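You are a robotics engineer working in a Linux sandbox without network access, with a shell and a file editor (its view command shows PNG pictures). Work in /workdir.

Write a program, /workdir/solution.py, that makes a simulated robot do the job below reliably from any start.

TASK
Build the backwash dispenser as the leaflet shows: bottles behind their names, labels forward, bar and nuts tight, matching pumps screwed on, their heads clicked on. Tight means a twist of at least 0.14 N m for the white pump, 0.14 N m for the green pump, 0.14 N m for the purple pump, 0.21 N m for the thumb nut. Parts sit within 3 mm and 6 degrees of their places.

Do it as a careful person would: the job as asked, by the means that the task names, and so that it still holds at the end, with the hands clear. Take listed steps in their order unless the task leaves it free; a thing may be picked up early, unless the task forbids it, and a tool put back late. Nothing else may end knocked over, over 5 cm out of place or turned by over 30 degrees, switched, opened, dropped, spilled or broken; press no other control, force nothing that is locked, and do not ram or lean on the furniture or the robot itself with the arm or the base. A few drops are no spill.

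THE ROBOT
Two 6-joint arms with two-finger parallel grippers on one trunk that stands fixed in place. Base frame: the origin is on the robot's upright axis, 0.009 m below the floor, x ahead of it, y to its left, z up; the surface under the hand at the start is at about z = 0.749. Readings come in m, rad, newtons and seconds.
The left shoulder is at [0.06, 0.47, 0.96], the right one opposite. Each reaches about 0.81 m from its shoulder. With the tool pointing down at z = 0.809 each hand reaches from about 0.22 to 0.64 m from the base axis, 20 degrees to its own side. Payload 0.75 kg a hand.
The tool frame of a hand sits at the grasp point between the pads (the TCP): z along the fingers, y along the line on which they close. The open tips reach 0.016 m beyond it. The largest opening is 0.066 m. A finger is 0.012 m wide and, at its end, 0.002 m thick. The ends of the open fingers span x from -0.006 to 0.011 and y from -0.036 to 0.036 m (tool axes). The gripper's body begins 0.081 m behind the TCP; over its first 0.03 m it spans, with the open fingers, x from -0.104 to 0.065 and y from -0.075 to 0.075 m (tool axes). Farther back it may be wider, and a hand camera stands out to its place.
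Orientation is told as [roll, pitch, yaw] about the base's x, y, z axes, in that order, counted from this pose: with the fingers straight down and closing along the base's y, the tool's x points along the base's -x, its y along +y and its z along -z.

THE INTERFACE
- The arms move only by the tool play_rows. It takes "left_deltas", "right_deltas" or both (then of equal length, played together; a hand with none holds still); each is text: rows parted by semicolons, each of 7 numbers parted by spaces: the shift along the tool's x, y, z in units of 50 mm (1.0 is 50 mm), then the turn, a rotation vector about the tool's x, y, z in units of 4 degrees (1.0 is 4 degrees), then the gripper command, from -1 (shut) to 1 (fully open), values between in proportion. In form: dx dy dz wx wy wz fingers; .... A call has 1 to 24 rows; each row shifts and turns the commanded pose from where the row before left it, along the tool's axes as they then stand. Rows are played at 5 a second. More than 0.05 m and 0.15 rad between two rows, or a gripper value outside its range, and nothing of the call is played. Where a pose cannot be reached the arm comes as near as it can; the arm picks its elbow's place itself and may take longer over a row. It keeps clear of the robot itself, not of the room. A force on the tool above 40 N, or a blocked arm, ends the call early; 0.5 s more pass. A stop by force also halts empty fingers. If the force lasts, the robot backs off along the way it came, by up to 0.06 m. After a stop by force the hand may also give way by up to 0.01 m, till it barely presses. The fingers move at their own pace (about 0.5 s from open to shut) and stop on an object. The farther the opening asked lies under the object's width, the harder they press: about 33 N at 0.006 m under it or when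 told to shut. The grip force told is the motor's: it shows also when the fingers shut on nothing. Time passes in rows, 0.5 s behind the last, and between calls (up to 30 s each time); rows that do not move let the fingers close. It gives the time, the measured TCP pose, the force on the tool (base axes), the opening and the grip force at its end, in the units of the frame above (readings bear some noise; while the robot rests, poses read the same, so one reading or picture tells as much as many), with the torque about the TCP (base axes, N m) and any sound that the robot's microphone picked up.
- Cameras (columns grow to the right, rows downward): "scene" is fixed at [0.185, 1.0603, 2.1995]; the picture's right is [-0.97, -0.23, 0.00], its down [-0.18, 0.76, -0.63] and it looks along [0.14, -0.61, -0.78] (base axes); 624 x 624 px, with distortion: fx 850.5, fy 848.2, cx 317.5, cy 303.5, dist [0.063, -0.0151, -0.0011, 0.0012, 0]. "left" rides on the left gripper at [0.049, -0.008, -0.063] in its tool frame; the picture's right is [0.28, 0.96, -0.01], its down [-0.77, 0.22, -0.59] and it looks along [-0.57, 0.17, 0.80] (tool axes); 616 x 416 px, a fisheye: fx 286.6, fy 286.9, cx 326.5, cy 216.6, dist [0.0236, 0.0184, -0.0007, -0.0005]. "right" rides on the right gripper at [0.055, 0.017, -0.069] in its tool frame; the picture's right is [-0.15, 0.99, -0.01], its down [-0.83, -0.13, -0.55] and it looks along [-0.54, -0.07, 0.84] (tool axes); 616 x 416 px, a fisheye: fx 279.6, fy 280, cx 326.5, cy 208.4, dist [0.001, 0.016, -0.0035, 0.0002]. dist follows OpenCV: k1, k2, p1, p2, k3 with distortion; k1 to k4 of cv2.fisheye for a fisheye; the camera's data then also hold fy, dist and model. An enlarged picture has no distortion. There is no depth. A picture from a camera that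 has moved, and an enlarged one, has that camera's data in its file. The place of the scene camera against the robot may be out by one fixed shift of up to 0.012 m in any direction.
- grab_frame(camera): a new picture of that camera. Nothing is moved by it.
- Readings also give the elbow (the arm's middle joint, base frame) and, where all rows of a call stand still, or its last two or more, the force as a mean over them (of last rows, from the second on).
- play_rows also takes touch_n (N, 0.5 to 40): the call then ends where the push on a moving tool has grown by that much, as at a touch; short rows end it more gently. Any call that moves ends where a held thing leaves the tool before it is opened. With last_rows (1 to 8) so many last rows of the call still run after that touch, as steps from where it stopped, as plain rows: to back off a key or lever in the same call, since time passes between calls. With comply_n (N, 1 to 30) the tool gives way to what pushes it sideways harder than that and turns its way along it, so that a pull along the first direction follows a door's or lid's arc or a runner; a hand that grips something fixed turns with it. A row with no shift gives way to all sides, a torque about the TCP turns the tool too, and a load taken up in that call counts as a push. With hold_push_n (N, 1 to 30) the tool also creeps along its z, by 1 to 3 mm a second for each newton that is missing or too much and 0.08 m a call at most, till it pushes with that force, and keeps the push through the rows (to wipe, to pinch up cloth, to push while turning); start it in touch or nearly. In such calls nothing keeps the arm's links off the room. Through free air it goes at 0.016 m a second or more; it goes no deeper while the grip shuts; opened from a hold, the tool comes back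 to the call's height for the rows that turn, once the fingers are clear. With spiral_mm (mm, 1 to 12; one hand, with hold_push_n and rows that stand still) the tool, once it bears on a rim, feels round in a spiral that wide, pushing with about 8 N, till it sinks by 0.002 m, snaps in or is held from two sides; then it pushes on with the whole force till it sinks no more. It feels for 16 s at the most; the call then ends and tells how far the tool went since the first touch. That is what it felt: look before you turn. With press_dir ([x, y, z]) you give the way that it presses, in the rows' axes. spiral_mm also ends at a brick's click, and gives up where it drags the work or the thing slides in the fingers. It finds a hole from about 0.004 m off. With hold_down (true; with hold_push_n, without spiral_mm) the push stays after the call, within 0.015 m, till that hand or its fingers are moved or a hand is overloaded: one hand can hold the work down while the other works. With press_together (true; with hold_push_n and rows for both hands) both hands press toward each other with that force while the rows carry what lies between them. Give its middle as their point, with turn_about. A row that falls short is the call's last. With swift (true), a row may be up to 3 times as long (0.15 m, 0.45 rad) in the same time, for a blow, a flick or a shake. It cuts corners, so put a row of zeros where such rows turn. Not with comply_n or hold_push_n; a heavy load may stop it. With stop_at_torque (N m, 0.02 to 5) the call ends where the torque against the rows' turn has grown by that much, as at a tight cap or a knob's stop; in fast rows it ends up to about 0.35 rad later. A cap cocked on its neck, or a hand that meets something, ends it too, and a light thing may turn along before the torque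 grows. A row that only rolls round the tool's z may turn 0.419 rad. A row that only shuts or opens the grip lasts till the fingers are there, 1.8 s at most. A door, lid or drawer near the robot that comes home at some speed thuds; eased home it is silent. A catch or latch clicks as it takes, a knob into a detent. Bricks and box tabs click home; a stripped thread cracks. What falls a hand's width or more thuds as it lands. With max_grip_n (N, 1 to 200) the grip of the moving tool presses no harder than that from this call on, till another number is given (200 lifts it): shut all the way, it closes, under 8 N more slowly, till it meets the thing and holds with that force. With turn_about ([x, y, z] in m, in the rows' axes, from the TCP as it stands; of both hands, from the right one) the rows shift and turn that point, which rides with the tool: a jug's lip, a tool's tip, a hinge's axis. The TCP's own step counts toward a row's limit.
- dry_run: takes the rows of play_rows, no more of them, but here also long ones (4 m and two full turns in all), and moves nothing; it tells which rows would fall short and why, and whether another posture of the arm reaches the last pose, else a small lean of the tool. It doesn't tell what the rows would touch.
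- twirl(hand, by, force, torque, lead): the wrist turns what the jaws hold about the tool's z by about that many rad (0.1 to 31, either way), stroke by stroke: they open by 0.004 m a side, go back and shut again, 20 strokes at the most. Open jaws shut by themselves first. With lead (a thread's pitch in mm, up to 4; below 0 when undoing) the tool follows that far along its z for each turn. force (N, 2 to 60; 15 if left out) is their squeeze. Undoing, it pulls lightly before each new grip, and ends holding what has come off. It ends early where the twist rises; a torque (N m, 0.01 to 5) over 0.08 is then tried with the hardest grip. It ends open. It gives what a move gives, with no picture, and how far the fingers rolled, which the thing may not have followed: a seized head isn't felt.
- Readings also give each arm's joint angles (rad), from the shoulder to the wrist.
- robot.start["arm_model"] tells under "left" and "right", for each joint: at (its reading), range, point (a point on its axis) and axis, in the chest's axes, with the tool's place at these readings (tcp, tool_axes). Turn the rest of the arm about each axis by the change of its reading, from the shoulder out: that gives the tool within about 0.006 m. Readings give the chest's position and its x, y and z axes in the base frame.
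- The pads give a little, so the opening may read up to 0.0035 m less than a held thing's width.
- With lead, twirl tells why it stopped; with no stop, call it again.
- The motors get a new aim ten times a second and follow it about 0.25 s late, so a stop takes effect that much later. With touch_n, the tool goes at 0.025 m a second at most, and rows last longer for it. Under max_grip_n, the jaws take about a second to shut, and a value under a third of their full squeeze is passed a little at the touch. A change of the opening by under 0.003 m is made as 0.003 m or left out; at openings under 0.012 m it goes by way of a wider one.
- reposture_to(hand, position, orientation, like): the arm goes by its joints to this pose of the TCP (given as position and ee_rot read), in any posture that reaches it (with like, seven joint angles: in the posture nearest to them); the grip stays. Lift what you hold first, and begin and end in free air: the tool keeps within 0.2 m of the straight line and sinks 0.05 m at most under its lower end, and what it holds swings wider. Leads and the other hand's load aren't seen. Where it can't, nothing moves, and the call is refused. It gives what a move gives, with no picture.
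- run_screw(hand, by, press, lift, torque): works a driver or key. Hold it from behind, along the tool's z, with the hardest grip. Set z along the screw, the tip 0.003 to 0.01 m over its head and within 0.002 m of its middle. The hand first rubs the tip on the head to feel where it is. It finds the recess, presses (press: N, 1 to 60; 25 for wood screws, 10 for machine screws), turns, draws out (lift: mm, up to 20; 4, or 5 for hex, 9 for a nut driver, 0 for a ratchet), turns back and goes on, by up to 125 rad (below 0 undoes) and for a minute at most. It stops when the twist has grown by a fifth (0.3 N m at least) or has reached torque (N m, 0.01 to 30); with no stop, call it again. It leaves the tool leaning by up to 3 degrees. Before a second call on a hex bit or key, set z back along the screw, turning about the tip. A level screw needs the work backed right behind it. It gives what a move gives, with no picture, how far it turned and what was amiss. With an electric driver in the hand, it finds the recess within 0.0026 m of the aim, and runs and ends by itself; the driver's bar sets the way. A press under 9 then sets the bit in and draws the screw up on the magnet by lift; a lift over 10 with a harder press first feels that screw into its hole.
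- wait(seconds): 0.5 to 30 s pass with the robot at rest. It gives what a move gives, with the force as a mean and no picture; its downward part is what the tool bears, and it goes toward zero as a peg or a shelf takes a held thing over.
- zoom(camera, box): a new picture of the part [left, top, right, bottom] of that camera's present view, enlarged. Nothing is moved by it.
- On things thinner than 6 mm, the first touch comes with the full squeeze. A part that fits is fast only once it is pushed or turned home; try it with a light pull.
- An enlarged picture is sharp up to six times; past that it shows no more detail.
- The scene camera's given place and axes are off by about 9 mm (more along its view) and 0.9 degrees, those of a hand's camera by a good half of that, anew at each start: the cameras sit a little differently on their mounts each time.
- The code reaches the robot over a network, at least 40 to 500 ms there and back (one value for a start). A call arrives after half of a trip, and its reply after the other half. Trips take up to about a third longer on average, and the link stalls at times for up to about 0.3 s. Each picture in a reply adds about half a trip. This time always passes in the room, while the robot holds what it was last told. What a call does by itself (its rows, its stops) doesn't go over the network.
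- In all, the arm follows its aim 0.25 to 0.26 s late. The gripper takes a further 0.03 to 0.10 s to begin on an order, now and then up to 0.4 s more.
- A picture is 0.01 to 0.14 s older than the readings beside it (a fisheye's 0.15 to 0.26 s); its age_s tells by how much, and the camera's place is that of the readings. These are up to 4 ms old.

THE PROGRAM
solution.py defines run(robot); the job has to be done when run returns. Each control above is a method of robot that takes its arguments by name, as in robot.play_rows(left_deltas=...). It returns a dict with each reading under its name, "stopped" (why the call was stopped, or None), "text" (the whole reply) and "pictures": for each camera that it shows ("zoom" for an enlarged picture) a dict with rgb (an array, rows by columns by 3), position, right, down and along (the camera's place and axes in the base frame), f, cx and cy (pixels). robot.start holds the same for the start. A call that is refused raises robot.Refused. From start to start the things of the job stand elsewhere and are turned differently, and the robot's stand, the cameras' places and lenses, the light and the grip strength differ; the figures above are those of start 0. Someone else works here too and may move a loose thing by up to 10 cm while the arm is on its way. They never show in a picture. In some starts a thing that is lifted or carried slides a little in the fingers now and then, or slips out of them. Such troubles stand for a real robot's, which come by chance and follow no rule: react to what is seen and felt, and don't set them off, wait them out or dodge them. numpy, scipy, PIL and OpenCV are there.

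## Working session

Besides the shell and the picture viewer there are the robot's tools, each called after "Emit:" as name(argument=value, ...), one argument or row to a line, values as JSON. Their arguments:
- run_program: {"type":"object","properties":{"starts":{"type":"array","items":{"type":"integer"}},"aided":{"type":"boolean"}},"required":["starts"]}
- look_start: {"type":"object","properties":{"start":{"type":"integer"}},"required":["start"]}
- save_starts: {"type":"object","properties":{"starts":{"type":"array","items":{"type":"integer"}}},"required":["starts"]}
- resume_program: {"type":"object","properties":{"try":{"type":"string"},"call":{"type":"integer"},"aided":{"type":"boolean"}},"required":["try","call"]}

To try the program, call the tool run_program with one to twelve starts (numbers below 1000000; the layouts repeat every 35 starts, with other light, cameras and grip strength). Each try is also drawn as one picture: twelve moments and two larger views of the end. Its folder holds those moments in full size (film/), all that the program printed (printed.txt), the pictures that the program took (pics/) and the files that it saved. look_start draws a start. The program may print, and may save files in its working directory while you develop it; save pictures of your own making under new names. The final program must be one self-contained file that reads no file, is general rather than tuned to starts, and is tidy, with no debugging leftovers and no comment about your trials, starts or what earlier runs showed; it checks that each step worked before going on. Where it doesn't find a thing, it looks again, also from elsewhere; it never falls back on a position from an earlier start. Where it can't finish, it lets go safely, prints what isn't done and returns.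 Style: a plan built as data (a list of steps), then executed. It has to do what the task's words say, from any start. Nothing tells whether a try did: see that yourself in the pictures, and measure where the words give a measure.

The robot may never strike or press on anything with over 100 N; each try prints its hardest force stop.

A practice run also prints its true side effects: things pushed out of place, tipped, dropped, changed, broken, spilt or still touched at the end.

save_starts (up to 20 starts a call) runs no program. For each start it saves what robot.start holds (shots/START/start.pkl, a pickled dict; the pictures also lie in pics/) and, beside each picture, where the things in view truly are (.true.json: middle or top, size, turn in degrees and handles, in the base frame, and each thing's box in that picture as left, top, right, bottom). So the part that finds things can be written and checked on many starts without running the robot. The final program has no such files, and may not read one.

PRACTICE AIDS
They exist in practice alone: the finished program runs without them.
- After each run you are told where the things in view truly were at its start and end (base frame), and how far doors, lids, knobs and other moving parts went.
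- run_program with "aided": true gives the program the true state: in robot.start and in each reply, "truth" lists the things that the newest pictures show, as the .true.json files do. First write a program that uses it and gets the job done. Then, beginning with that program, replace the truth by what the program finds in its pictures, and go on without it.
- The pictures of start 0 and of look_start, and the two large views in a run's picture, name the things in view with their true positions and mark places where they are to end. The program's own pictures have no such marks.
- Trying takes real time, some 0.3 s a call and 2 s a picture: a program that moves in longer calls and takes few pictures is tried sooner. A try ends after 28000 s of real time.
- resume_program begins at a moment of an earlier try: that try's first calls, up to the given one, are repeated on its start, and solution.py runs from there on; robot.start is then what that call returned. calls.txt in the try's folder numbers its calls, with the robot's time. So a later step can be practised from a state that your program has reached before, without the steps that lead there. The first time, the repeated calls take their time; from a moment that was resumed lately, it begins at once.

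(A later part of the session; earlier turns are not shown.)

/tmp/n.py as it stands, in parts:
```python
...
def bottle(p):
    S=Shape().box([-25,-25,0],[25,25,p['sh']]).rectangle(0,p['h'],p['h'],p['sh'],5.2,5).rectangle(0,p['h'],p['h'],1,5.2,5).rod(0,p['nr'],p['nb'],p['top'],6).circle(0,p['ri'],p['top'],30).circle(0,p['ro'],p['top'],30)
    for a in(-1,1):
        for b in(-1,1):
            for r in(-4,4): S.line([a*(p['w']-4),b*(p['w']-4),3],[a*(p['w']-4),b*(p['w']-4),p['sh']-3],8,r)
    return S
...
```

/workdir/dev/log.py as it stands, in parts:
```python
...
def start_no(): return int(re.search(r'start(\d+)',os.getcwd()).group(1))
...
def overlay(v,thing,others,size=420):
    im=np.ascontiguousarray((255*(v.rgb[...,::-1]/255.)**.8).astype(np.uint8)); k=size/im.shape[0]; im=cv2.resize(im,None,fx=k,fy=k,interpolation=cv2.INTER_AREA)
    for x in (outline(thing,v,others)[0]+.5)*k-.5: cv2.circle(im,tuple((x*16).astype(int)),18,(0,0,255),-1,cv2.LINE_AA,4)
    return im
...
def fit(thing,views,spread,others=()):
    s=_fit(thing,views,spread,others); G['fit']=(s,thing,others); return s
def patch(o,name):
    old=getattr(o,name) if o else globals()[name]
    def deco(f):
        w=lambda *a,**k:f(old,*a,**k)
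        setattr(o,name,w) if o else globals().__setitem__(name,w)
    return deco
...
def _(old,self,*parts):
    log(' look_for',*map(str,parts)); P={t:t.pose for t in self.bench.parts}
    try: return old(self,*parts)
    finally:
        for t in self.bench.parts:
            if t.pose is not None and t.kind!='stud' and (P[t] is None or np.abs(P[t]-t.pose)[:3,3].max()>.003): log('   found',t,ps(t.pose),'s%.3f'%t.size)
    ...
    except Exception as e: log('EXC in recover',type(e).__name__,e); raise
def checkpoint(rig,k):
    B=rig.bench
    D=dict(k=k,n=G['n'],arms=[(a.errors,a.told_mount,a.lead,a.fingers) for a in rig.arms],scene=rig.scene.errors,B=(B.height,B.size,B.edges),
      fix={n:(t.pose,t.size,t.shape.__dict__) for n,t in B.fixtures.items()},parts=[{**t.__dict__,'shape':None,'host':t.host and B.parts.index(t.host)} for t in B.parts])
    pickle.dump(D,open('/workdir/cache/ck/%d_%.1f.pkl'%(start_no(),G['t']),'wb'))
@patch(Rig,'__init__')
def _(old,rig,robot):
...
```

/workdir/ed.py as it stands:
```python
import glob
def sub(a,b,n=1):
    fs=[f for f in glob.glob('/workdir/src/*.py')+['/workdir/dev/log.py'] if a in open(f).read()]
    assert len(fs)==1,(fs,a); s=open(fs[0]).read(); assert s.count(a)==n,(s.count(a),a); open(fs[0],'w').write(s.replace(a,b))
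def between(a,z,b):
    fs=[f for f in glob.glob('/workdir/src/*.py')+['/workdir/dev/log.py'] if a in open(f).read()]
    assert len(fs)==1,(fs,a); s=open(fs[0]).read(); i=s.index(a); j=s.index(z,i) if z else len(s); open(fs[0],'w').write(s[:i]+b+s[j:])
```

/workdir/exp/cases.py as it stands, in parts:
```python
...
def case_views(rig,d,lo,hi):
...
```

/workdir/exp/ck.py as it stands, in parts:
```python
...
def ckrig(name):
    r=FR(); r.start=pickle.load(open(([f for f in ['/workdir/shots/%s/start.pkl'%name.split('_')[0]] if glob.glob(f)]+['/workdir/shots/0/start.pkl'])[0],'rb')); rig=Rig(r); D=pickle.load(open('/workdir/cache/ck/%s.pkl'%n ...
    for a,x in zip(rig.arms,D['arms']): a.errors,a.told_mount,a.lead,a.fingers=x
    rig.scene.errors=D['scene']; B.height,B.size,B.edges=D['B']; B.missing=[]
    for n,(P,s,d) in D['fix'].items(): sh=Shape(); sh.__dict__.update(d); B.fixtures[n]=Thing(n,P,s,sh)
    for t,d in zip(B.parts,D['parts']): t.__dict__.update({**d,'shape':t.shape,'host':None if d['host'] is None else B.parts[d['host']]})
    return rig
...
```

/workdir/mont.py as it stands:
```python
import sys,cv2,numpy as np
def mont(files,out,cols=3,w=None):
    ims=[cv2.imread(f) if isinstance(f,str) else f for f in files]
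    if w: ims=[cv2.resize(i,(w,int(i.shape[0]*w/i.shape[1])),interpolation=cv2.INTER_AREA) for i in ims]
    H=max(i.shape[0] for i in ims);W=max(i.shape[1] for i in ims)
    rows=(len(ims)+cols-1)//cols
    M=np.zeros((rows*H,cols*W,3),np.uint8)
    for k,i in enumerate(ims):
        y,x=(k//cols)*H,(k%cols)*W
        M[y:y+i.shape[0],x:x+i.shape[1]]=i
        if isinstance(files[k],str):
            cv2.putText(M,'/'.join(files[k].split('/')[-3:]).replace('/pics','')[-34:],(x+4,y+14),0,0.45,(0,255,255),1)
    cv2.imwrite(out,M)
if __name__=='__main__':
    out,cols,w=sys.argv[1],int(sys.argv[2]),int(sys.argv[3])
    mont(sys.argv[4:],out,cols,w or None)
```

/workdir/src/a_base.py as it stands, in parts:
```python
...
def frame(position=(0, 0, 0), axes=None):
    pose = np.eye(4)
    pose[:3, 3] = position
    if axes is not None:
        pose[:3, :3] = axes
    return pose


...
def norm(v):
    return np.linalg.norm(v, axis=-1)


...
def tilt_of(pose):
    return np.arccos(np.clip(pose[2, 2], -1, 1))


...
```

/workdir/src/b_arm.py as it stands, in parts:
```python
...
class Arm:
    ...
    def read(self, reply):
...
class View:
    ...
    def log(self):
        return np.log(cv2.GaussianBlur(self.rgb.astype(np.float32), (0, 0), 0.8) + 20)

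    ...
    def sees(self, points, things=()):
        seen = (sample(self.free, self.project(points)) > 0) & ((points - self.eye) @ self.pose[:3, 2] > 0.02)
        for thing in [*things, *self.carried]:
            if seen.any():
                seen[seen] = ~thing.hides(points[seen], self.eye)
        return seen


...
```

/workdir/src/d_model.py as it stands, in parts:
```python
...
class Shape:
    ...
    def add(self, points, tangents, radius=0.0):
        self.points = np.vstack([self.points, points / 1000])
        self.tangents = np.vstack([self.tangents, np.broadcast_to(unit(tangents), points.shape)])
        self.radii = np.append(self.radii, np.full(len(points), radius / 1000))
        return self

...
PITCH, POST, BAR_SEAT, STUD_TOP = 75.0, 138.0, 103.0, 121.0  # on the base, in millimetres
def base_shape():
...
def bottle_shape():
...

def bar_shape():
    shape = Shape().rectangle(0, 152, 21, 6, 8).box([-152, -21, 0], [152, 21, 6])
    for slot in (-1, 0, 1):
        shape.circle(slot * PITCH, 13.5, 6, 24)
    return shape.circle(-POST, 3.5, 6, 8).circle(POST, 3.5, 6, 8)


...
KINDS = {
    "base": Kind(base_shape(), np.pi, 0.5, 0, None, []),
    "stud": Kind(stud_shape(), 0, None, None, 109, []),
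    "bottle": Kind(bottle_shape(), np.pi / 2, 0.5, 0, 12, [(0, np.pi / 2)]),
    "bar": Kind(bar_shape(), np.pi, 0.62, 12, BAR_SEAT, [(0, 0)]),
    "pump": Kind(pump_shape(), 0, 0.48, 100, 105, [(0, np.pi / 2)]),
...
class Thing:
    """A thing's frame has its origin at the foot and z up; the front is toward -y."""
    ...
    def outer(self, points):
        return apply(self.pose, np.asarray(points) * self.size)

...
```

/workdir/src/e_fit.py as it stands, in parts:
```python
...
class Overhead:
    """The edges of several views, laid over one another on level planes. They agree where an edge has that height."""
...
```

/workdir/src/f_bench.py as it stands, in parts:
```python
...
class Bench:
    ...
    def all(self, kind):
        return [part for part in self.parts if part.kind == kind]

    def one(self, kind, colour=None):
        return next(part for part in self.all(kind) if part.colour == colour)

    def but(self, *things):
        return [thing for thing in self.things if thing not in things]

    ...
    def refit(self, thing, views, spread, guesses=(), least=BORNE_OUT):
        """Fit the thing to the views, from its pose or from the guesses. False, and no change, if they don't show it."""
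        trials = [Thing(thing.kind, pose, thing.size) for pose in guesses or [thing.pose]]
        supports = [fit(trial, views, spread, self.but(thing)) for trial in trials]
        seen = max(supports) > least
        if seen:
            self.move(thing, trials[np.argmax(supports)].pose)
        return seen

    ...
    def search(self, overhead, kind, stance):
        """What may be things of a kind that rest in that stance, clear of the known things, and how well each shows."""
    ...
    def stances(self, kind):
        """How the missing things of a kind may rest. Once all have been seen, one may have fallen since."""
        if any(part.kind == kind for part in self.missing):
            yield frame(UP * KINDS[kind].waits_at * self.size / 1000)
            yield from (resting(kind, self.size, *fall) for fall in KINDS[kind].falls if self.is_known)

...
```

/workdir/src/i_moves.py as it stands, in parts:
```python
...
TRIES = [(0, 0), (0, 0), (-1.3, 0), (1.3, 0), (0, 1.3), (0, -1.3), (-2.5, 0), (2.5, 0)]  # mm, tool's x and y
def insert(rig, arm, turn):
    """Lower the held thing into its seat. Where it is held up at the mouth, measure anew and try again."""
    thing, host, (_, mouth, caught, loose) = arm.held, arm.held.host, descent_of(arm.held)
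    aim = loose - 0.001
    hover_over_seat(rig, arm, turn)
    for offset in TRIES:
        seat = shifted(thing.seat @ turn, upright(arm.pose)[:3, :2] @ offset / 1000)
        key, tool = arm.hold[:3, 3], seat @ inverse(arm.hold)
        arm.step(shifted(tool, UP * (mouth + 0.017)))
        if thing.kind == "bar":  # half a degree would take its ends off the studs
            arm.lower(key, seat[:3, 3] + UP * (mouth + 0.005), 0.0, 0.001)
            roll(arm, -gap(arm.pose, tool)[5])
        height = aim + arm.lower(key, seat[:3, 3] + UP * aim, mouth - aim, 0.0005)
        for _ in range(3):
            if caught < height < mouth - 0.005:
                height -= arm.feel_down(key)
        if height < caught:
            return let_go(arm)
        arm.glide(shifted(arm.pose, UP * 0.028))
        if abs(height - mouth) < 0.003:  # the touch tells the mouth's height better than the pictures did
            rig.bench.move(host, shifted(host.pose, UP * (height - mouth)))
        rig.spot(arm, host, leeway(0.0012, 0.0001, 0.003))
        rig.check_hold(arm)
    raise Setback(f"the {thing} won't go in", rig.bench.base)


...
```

View /tmp/m.jpg

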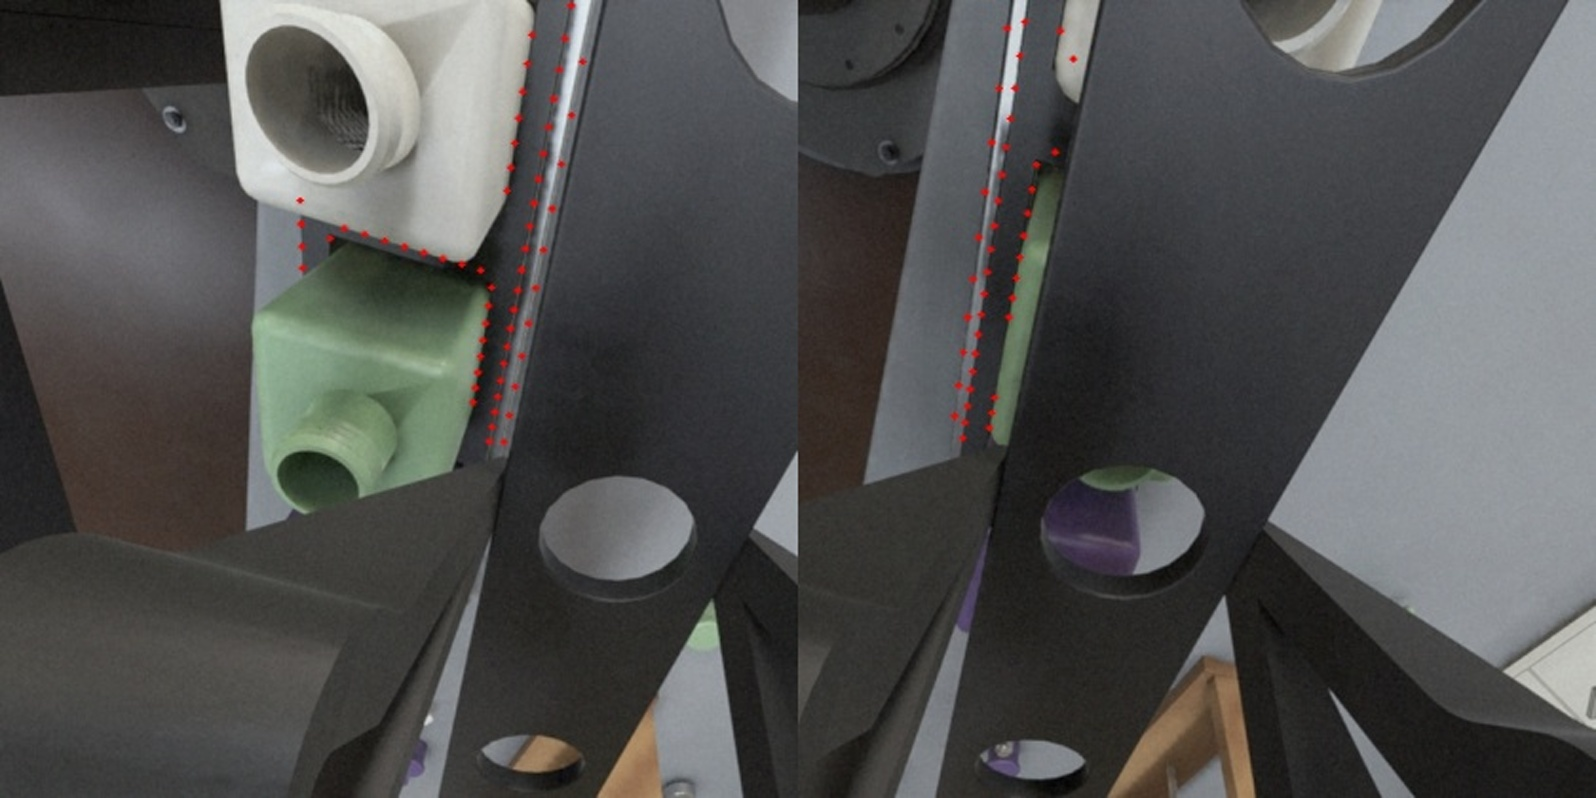

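```bash
cd /workdir && sed -n 1,74p src/d_model.py; sed -n 105,170p src/e_fit.py; cat exp/cases.py exp/sv.py
```

```text
# ---------------------------------------------------------------- shapes

class Shape:
    """The edges and solids of a thing at its nominal size, in its own frame. Built from millimetres."""

    def __init__(self):
        self.points, self.tangents, self.radii = np.zeros((0, 3)), np.zeros((0, 3)), np.zeros(0)
        self.boxes, self.rods = [], []

    def add(self, points, tangents, radius=0.0):
        self.points = np.vstack([self.points, points / 1000])
        self.tangents = np.vstack([self.tangents, np.broadcast_to(unit(tangents), points.shape)])
        self.radii = np.append(self.radii, np.full(len(points), radius / 1000))
        return self

    def line(self, a, b, count, radius=0.0):
        a, b = np.array(a, float), np.array(b, float)
        return self.add(a + (b - a) * (np.arange(count)[:, None] + 0.7) / (count + 0.4), b - a, radius)

    def rectangle(self, x, half_x, half_y, z, spacing, corner=0.0):
        for side in (-1, 1):
            self.line([x - half_x + corner, side * half_y, z], [x + half_x - corner, side * half_y, z],
                      round(2 * half_x / spacing))
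            self.line([x + side * half_x, corner - half_y, z], [x + side * half_x, half_y - corner, z],
                      round(2 * half_y / spacing))
        return self

    def circle(self, x, radius, z, count):
        around = np.array([heading(a) for a in np.arange(count) * 2 * np.pi / count])
        return self.add(around * radius + [x, 0, z], np.cross(UP, around))

    def box(self, low, high):
        self.boxes.append((np.array(low) / 1000, np.array(high) / 1000))
        return self

    def rod(self, x, radius, bottom, top, count=0):
        """An upright cylinder, with count points on each side of its outline."""
        self.rods.append(np.array([x, radius, bottom, top]) / 1000)
        return self.line([x, 0, bottom], [x, 0, top], count, radius).line([x, 0, bottom], [x, 0, top], count, -radius)

    def edges(self, eye):
        """The edge points. Those of round surfaces lie on the outline that is seen from eye."""
        across = np.cross(self.tangents, eye - self.points)
        sine = np.minimum(np.abs(self.radii) / np.maximum(norm(across), 1e-6), 1)[:, None]
        across = unit(across)
        return self.points + np.abs(self.radii[:, None]) * sine * np.cross(across, self.tangents) \
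            + self.radii[:, None] * np.sqrt(1 - sine ** 2) * across

    def hides(self, points, eye, grow):
        """Which points have one of the solids, grown by grow, between them and eye."""
        way = eye - points
        way[np.abs(way) < 1e-9] = 1e-9
        hidden = np.zeros(len(points), bool)
        for low, high in self.boxes:
            a, b = (low - grow - points) / way, (high + grow - points) / way
            hidden |= np.maximum(np.minimum(a, b).max(1), 0) < np.minimum(np.maximum(a, b).min(1), 1)
        flat = np.sum(way[:, :2] ** 2, 1)
        for x, radius, bottom, top in self.rods:
            off = points[:, :2] - [x, 0]
            nearest = -np.sum(off * way[:, :2], 1) / flat
            half = np.sqrt(np.maximum(nearest ** 2 - (np.sum(off ** 2, 1) - (radius + grow) ** 2) / flat, 0))
            a, b = (bottom - grow - points[:, 2]) / way[:, 2], (top + grow - points[:, 2]) / way[:, 2]
            hidden |= np.maximum(np.maximum(nearest - half, np.minimum(a, b)), 0) \
                < np.minimum(np.minimum(nearest + half, np.maximum(a, b)), 1)
        return hidden

    @cached_property
    def hulls(self):
        """For each solid, points that span it."""
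        ring = np.array([heading(angle) for angle in np.arange(8) * np.pi / 4])
        return [np.array(list(itertools.product(*zip(low, high)))) for low, high in self.boxes] \
            + [np.vstack([radius * ring + [x, 0, z] for z in ends]) for x, radius, *ends in self.rods]
class Overhead:
    """The edges of several views, laid over one another on level planes. They agree where an edge has that height."""

    CELL = 0.002
    CORNER = np.array([0.1, -0.72])
    CELLS = (384, 720)

    def __init__(self, views):
        self.views, self.spectra = views, {}
        self.places = self.CORNER + self.CELL * np.stack(np.indices(self.CELLS), -1)

    def flat(self, view, z):
        """The view's picture on the plane at height z, and how much it counts in each cell."""
        image, free = (view.from_above(image, [*self.CORNER, z], self.CELL, self.CELLS) for image in (view.log, view.free))
        way = np.insert(self.places[4::8, 4::8], 2, z, axis=-1) - view.eye
        detail = np.clip(0.001 * view.f * -way[..., 2] / norm(way) ** 2, 0, 1) * (way @ view.pose[:3, 2] > 0.02)
        return image, free * cv2.resize(np.float32(detail ** 2), self.CELLS[::-1])

    def edges(self, z):
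        """For each cell a complex number: its size is the edge's clearness, its angle twice the edge's direction."""
        total, weights = np.zeros(self.CELLS, np.complex64), 0.3
        for view in self.views:
            image, weight = self.flat(view, z)
            gx, gy = (cv2.Sobel(image, -1, *order, scale=1 / 8) for order in ((0, 1), (1, 0)))
            xx, yy, xy = (cv2.transform(product, np.ones((1, 3))) for product in (gx * gx, gy * gy, gx * gy))
            share = weight / (xx + yy + (2 * FAINT) ** 2)
            total.real += (yy - xx) * share
            total.imag -= 2 * xy * share
            weights = weights + weight
        return total / weights

    def candidates(self, kind, stance, size):
        """Likely poses of a kind of thing, best first: the stance, turned about the upright and shifted about."""
        shape, sky = KINDS[kind].shape, 10 * stance[2, :3]
        period = KINDS[kind].period if abs(stance[2, 2]) > 0.9 else 2 * np.pi
        points, tangents = apply(stance, size * shape.edges(sky)), shape.tangents @ stance[:3, :3].T
        on_top = (np.abs(tangents[:, 2]) < 0.6) & ~shape.hides(shape.edges(sky), sky, -0.001)
        layers = np.round((points[on_top, 2].max() - points[:, 2]) / 0.005)
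        found, counts = np.unique(layers[on_top], return_counts=True)
        levels = {round(np.median(points[level, 2]), 3): level
                  for level in (on_top & (layers == layer) for layer in found[counts > 0.3 * counts.max()])}
        for z in levels.keys() - self.spectra.keys():
            self.spectra[z] = fft.fft2(self.edges(z))
        strokes = (tangents @ [1, 1j, 0]) ** 2
        grain = strokes[np.any(list(levels.values()), axis=0)].mean()
        strokes *= 1 - (abs(sky[2]) < 9) * (strokes * grain.conj()).real  # so that a mere line doesn't pass for it
        best, best_yaw = np.zeros(self.CELLS, np.float32), np.zeros(self.CELLS)
        for yaw in np.arange(0, period + 1e-6, 0.009 / np.ptp(points[:, :2], axis=0).max()):
            spectrum = 0
            for z, level in levels.items():
                cells = np.round(points[level] @ rot_z(yaw).T / self.CELL).astype(int)
                stencil = np.zeros(self.CELLS, np.complex64)
                np.add.at(stencil, tuple(cells.T[:2]), strokes[level] * np.exp(2j * yaw))
                spectrum = spectrum + self.spectra[z] * fft.fft2(stencil).conj()
            score = fft.ifft2(spectrum).real
            best_yaw[score > best] = yaw
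            best = np.maximum(best, score)
        peaks = sorted(zip(*np.nonzero((best == ndimage.maximum_filter(best, 13)) & (best > 0.2 * best.max()))),
                       key=lambda cell: -best[cell])
        return (frame([*self.places[cell], 0], rot_z(best_yaw[cell])) @ stance for cell in peaks)
# builds offline cases (first survey after each drop) from runs
exec(open('/workdir/exp/ck.py').read())
import json,re,os
def case_views(rig,d,lo,hi):
    calls=[int(l.split()[0]) for l in open(d+'/calls.txt') if 'zoom' in l]; fs=sorted(glob.glob(d+'/pics/*zoom.json'),key=lambda f:int(f.split('/')[-1].split('_')[0])); V=[]
    for n,f in zip(calls[-len(fs):],fs):
        if lo<n and len(V)<hi:
            p=json.load(open(f)); p['rgb']=cv2.imread(f[:-4]+'png')[...,::-1]
            if p['position'][2]>1.4: cam=rig.scene
            else:
                a=rig.arms[len(V)>=4]; g=camera_pose(p)@inverse(a.told_mount); a.q=a.chain.solve(g,a.solve(g) if a.solve(g) is not None else a.q); a.width=W[len(V)>=4]; cam=a.camera
            V.append(Photo(cam,p))
    return V
for d in sorted(sum([glob.glob('/workdir/runs/%s_start*'%a) for a in sys.argv[1:]],[])):
    s=d.split('start')[-1]; trail=pickle.load(open(d+'/trail.pkl','rb')); lost=None
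    for l in open(d+'/log.txt'):
        if not l[0].isdigit(): continue
        n=int(l.split('/')[0]); t=float(l.split()[0].split('/')[1])
        if ' STEP ' in l: tk=t; lost=None
        m=re.search(r' pick (.*?) (left|right)',l)
        if m: hand=m[2]
        m=re.search(r'the (.*) slipped',l)
        if m: lost=m[1]
        if 'look_for' in l and lost:
            f=min(glob.glob('/workdir/cache/ck/%s_*.pkl'%s),key=lambda f:abs(float(f.split('_')[-1][:-4])-tk)); ck=f.split('/')[-1][:-4]; rig=ckrig(ck); W=[.066*(h!=hand) for h in HANDS]
            V=case_views(rig,d,n,14); T={}
            for k,tr in trail:
                if n<k<n+27:
                    for x in tr: T[x['name']]=x
            tt=[x for nm,x in T.items() if nm.endswith(lost.split()[-1]) and lost.split()[0] in nm]
            if lost!='nut' and lost!='bar' and tt:
                pickle.dump(dict(ck=ck,lost=lost,truth=tt[0],views=[dict(jpg=cv2.imencode('.png',v.rgb)[1],f=v.f,centre=v.centre,pose=v.pose,tool=v.tool,opening=getattr(v,'opening',0)) for v in V]),open('/workdir/cache/case_%s_%d.pkl'%(d.split('/')[-1],n),'wb')); print(s,n,lost,tt[0]['centre'],tt[0]['tilt'])
            lost=None
import glob
exec(''.join(open(f).read() for f in sorted(glob.glob('/workdir/src/[a-z]_*.py'))))
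import pickle,sys,time; sys.path.insert(0,'/workdir')
from mont import mont
np.set_printoptions(precision=2,suppress=True,linewidth=200)
def mkview(d):
    v=View.__new__(View); v.carried=[]; v.blinds=[]; v.__dict__.update(d)
    if 'jpg' in d: v.rgb=cv2.imdecode(d['jpg'],1)
    return v
def load(n):
    D=pickle.load(open('/workdir/cache/survey%d.pkl'%n,'rb')); T={}
    for t in D['truth']: T[t['name']+('2' if t['name'] in T else '')]=t
    return [mkview(v) for v in D['views']],T,D['P']
LAY=sorted(int(f.split('survey')[-1][:-4]) for f in glob.glob('/workdir/cache/survey*.pkl'))
def bgr(rgb,g=.8): return np.ascontiguousarray((255*(rgb[...,::-1]/255.)**g).astype(np.uint8))
def tthings(T):
    s=T['dispenser base']['size'][0]/.310; out={}
    for n,t in T.items():
        k='head' if 'head' in n else None if 'stand' in n or 'rest' in n or 'leaflet' in n else [k for k in KINDS if k in n][0]
        if not k: continue
        P=frame(t['centre'][:2]+[t['foot_top_z'][0]],rot_z(np.radians(t['yaw'])))
        if k=='head': P=P@frame([0,.0112*s,0])
        if k=='pump': P[2,3]=t['foot_top_z'][1]-.0342*s
        out[n]=Thing(k,P,s)
    return out
def overlay(v,things,crop=None,size=400):
    im=bgr(v.rgb); im[v.free==0]//=2; im[v.free==0,1]+=40
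    pts=np.vstack([outline(t,v,[o for o in things if o is not t])[0] for t in things]); o=np.zeros(2); k=size/im.shape[0]
    if crop is not None:
        p=v.project(crop.outer(crop.shape.points)); h=(p.max(0)-p.min(0)).max()*.6; o=(p.max(0)+p.min(0))/2-h; k=size/2/h
    im=cv2.warpAffine(im,np.array([[k,0,-o[0]*k],[0,k,-o[1]*k]]),(size,size),flags=cv2.INTER_CUBIC)
    for x in (pts-o)*k: cv2.circle(im,tuple((x*16).astype(int)),18,(0,0,255),-1,cv2.LINE_AA,4)
    return im
```

```bash
cd /workdir && df -h /workdir | tail -1; du -sh runs cache; cat > /tmp/e.py <<'E'
from ed import *
sub('''    def edges(self, eye):
        """The edge points. Those''','''    def join(self, other, x, z):
        """Take in another shape, with its origin at x and z."""
        shift = np.array([x, 0, z]) / 1000
        self.boxes += [(low + shift, high + shift) for low, high in other.boxes]
        self.rods += [rod + shift[[0, 1, 2, 2]] for rod in other.rods]
        return self.add(1000 * (other.points + shift), other.tangents, 1000 * other.radii)

    def edges(self, eye):
        """The edge points. Those''')
sub('''def bar_shape():''','''def loaded_base_shape():
    shape = base_shape()
    for slot in (-1, 0, 1):
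        shape.join(bottle_shape(), slot * PITCH, KINDS["bottle"].sits_at)
    return shape


def bar_shape():''')
sub('''        trials = [Thing(thing.kind, pose, thing.size) for pose in guesses or [thing.pose]]
        supports = [fit(trial, views, spread, self.but(thing)) for trial in trials]
''','''        shape, others = thing.shape, self.but(thing)
        if thing is self.base and all(bottle.mounted for bottle in self.all("bottle")) and not self.one("bar").mounted:
            shape, others = loaded_base_shape(), self.but(thing, *self.all("bottle"))
        trials = [Thing(thing.kind, pose, thing.size, shape) for pose in guesses or [thing.pose]]
        supports = [fit(trial, views, spread, others) for trial in trials]
''')
sub('''    for offset in TRIES:
''','''    for count, offset in enumerate(TRIES):
''')
sub('''            if caught < height < mouth - 0.005:
''','''            if caught < height < mouth + (0.003 if thing.kind == "bar" and count else -0.005):
''')
E
PYTHONPATH=. python3 /tmp/e.py; python3 - <<'E'
s=open('/workdir/dev/log.py').read()
a=s.index("def checkpoint(rig,k):"); b=s.index("@patch(Rig,'__init__')")
s=s[:a]+'''def state(rig,k=0):
    B=rig.bench
    return dict(k=k,n=G['n'],arms=[(a.errors,a.told_mount,a.lead,a.fingers) for a in rig.arms],scene=rig.scene.errors,B=(B.height,B.size,B.edges),missing=[B.parts.index(t) for t in B.missing],
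      fix={n:(t.pose,t.size,t.shape.__dict__) for n,t in B.fixtures.items()},parts=[{**t.__dict__,'shape':None,'host':t.host and B.parts.index(t.host)} for t in B.parts])
def checkpoint(rig,k): pickle.dump(state(rig,k),open('/workdir/cache/ck/%d_%.1f.pkl'%(start_no(),G['t']),'wb'))
@patch(Bench,'confirm')
def _(old,B,views,*a):
    if B.is_known and G.pop('fresh',0):
        T={}
        for k,tr_ in TRAIL[-len(views):]:
            for x in tr_: T[x['name'],tuple(np.round(x['centre'],2))*('nut' in x['name'])]=x
        V=[dict(jpg=cv2.imencode('.jpg',v.rgb,[1,98])[1],**{k:x for k,x in v.__dict__.items() if k in('f','centre','pose','tool','opening','blinds')}) for v in views]
        pickle.dump({**state(G['rig']),'views':V,'truth':list(T.values())},open('/workdir/cache/rc/%s_%d.pkl'%(os.getcwd().split('/')[-1].replace('start',''),G['n']),'wb'))
    return old(B,views,*a)
'''+s[b:]
s=s.replace("    log(' look_for',","    G['fresh']=1; log(' look_for',")
open('/workdir/dev/log.py','w').write(s)
E
mkdir -p cache/rc; sed -n 260,400p src/b_arm.py; for f in $(grep -l "slipped out" runs/0{37,38,47,48}_*/log.txt); do grep -E "grasp|left the tool|slipped" $f | grep -B2 slipped | sed -E 's/ +/ /g' | cut -c1-100; done
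```

```text
/dev/vda        252G  9.9G   72G  13% /
8.1G	runs
285M	cache
    flat = np.clip(pixels.reshape(len(pixels), -1, 2), -10, 2000)
    values = cv2.remap(image, flat, None, cv2.INTER_LINEAR, borderMode=cv2.BORDER_REPLICATE)
    return values.reshape(pixels.shape[:-1] + image.shape[2:])


class View:
    """An undistorted picture and the pose of its camera. A hand's view also knows of the fingers and their load."""

    def __init__(self, rgb, f, centre, pose, arm=None):
        self.rgb, self.f, self.centre, self.pose = rgb, f, centre, pose
        self.tool, self.carried, self.blinds = None, [], []
        if arm:
            self.tool, self.opening = pose @ inverse(arm.mount), arm.width
            self.carried = [Thing(arm.held.kind, self.tool @ arm.hold, arm.held.size)] if arm.held else []

    @property
    def eye(self):
        return self.pose[:3, 3]

    def project(self, points):
        p = (np.asarray(points) - self.eye) @ self.pose[:3, :3]
        return p[..., :2] / np.maximum(p[..., 2:], 0.005) * self.f + self.centre

    def rays(self, pixels):
        xy = (np.asarray(pixels) - self.centre) / self.f
        return unit(np.concatenate([xy, np.ones(xy.shape[:-1] + (1,))], -1) @ self.pose[:3, :3].T)

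    def from_above(self, image, corner, cell, cells):
        """An image of this view's size, cast onto a level grid."""
        to_camera = self.pose[:3, :3].T @ np.c_[[0, cell, 0], [cell, 0, 0], corner - self.eye]
        warp = np.array([[self.f, 0, self.centre[0]], [0, self.f, self.centre[1]], [0, 0, 1]]) @ to_camera
        return cv2.warpPerspective(image, warp, cells[::-1], flags=cv2.WARP_INVERSE_MAP | cv2.INTER_LINEAR,
                                   borderMode=cv2.BORDER_REPLICATE)

    @cached_property
    def log(self):
        return np.log(cv2.GaussianBlur(self.rgb.astype(np.float32), (0, 0), 0.8) + 20)

    @cached_property
    def free(self):
        """1 where the picture shows the room, 0 on the robot itself and at the border."""
        free, blinds = np.pad(np.ones(np.array(self.rgb.shape[:2]) - 8, np.uint8), 4), self.blinds
        if self.tool is not None:
            blinds = [apply(self.tool, (FINGER + [0, self.opening / 2, 0]) * [1, side, 1]) for side in (-1, 1)]
        for hull in blinds:
            self.fill(free, hull, 0)
        return free

    def fill(self, mask, hull, value):
        cv2.fillConvexPoly(mask, cv2.convexHull(self.project(hull).astype(np.int32)), value)

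    def sees(self, points, things=()):
        seen = (sample(self.free, self.project(points)) > 0) & ((points - self.eye) @ self.pose[:3, 2] > 0.02)
        for thing in [*things, *self.carried]:
            if seen.any():
                seen[seen] = ~thing.hides(points[seen], self.eye)
        return seen


class Photo(View):
    """A view that a camera has just given. Its pose can be worked out anew as the calibration improves."""

    def __init__(self, camera, picture):
        super().__init__(np.ascontiguousarray(picture["rgb"], np.uint8), picture["f"],
                         np.array([picture["cx"], picture["cy"]]) - 0.5, camera.pose, camera.arm)
        self.camera, self.told, self.q = camera, camera_pose(picture), camera.arm and camera.arm.q
        self.blinds = [PLATE] + [hull for arm in camera.bystanders for hull in arm.hulls]
        self.place()

    def place(self):
        arm = self.camera.arm
        if arm:
            self.tool = arm.pose_at(self.q)
            mount = inverse(arm.chain.pose(self.q)) @ self.told
            mount = nudged(arm.told_mount, 0.5 * gap(arm.told_mount, mount))
            self.pose = self.tool @ nudged(mount, arm.errors[6:12])
        else:
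            self.pose = nudged(self.told, self.camera.errors)


class Camera:
    ERROR_SPREAD = np.array([0.015] * 3 + [0.015] * 3)

    def __init__(self, robot, name, arm=None, bystanders=()):
        """A camera that rides on an arm, or a fixed one in whose view the bystanding arms may be."""
        self.robot, self.name, self.arm, self.bystanders = robot, name, arm, bystanders
        picture = robot.start["pictures"][name]
        self.size = np.array(picture["rgb"].shape[1::-1])
        self.focal = np.array([picture["f"], picture.get("fy", picture["f"])])
        self.centre = np.array([picture["cx"], picture["cy"]])
        self.bend = np.array(picture.get("dist", [0.0, 0.0]))[:2]
        self.fisheye = picture.get("model") == "fisheye"
        self.told = camera_pose(picture)
        self.errors = np.zeros(6)

    @property
    def pose(self):
        return self.arm.pose @ self.arm.mount if self.arm else nudged(self.told, self.errors)

    def pixels(self, points):
        """Where points lie in the camera's plain, distorted picture."""
        p = apply(inverse(self.pose), points)
        radius = np.arctan2(norm(p[:, :2]), p[:, 2])
        radius = np.minimum(radius, 1.3) if self.fisheye else np.tan(np.minimum(radius, 0.9))
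        radius = radius * (1 + self.bend[0] * radius ** 2 + self.bend[1] * radius ** 4)
        return unit(p[:, :2]) * radius[:, None] * self.focal + self.centre

    def zoom(self, middle, half):
        half = np.clip(half, 40, self.size.min() / 2 - 1)
        limit = np.minimum(self.size / 2, 235) if self.fisheye else self.size / 2
        middle = np.clip(middle, self.size / 2 - limit + half, self.size / 2 + limit - half)
        box = [int(round(v)) for v in (*(middle - half), *(middle + half))]
        return Photo(self, self.robot.zoom(camera=self.name, box=box)["pictures"]["zoom"])

    def preview(self, tool):
        """A blank view, to tell what would show with the hand at that pose."""
        return View(np.zeros((160, 160, 3), np.uint8), 100, np.array([80, 80]), tool @ self.arm.mount, self.arm)

    def wide(self):
        return self.zoom(self.size / 2, 190 if self.fisheye else 1000)

    def look(self, points):
        """An enlarged picture that takes in the points."""
        pixels = np.clip(self.pixels(points), 0, self.size)
        low, high = pixels.min(0), pixels.max(0)
        return self.zoom((low + high) / 2, (high - low).max() / 2)

    def look_at(self, thing, margin):
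        return self.look((thing.outer(thing.shape.points[::3])[:, None] + margin * STAR).reshape(-1, 3))
449/615 grasp w40.1 g33 [547. 427. 763.8] T[552 429 748] y179 t0
453/620 !! stopped in row 5 (left hand): the held thing left the tool; the commanded pose is now the
454/622 EXC Setback the bar slipped out of the fingers
328/444 grasp w37.8 g30 [344.8 284.7 759.8] T[347 284 751] y-68 t0
332/449 !! stopped in row 6 (left hand): the held thing left the tool; the commanded pose is now the
333/451 EXC Setback the bar slipped out of the fingers
383/499 grasp w40.1 g33 [285.5 212. 769.6] T[290 212 761] y102 t0
387/503 !! stopped in row 1 (left hand): the held thing left the tool; the commanded pose is now the
388/505 EXC Setback the bar slipped out of the fingers
--
490/636 grasp w25.0 g33 [ 288.1 -311.8 763.4] T[ 295 -312 752] y-61 t0
495/644 !! heard: thud | stopped in row 10 (right hand): the held thing left the tool; the commanded
496/646 EXC Setback the nut slipped out of the fingers
297/386 grasp w20.4 g30 [492. 140.4 844.3] T[492 142 792] y-70 t0
301/392 !! stopped in row 7 (left hand): the held thing left the tool; the commanded pose is now the
302/393 EXC Setback the purple bottle slipped out of the fingers
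932/1281 grasp w32.5 g27 [672.9 -85.6 861.8] T[678 -81 819] y-3 t0
949/1307 !! heard: thud | stopped in row 6 (right hand): the held thing left the tool; the commanded
950/1308 EXC Setback the white pump slipped out of the fingers
130/255 grasp w24.8 g23 [308. -85. 752.2] T[305 -88 741] y-107 t0
134/261 !! stopped in row 7 (right hand): the held thing left the tool; the commanded pose is now th
135/263 EXC Setback the nut slipped out of the fingers
718/934 grasp w43.6 g32 [496.2 400. 769. ] T[491 404 750] y38 t0
720/936 !! stopped in row 1 (left hand): the held thing left the tool; the commanded pose is now the
721/938 EXC Setback the bar slipped out of the fingers
```

```bash
cd /workdir && cat > exp/t11.py <<'E'
sys_argv=[]
src=open('/workdir/exp/cases.py').read(); exec(src[:src.index('for d in sorted')])
f=min(glob.glob('/workdir/cache/ck/80_*.pkl'),key=lambda f:abs(float(f.split('_')[-1][:-4])-162)); rig=ckrig(f.split('/')[-1][:-4]); B=rig.bench; W=[.066,.066]
a,b=B.all('nut'); a.pose=frame([.371,-.2746,.7333]); B.missing=[b]
V=case_views(rig,'/workdir/runs/048_start80',138,14); O=Overhead(V); ims=[]
S=sorted([s for st in B.stances('nut') for s in B.search(O,'nut',st)],key=lambda s:-s[0])
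for s,t in S[:6]: print('%.2f'%s,t.place*1e3,'%.0f'%np.degrees(tilt_of(t.pose)))
T=Thing('nut',frame([.309,-.165,.747]))
for t in S[0][1],min([t for s,t in S],key=lambda t:norm(t.place-T.place)):
    if norm(t.place-T.place)>.03 and t is not S[0][1]: t=T
    vs=[v for v in V if v.sees(t.outer(t.shape.points),B.things).mean()>.3]; ims.append(np.hstack(([overlay(v,[t],t,220) for v in vs]+[np.zeros((220,220,3),np.uint8)]*7)[:7]))
cv2.imwrite('/tmp/m.jpg',np.vstack(ims))
E
python3 exp/t11.py
```

```text
0.70 [586.2 461.8 746.2] 90
0.65 [310.1   9.4 748.1] 180
0.53 [293.3   7.9 746.4] 180
0.51 [ 186.5 -323.2  746.4] 89
0.47 [ 185.9 -303.7  746.4] 92
0.46 [172.9  18.2 746.3] 97
```

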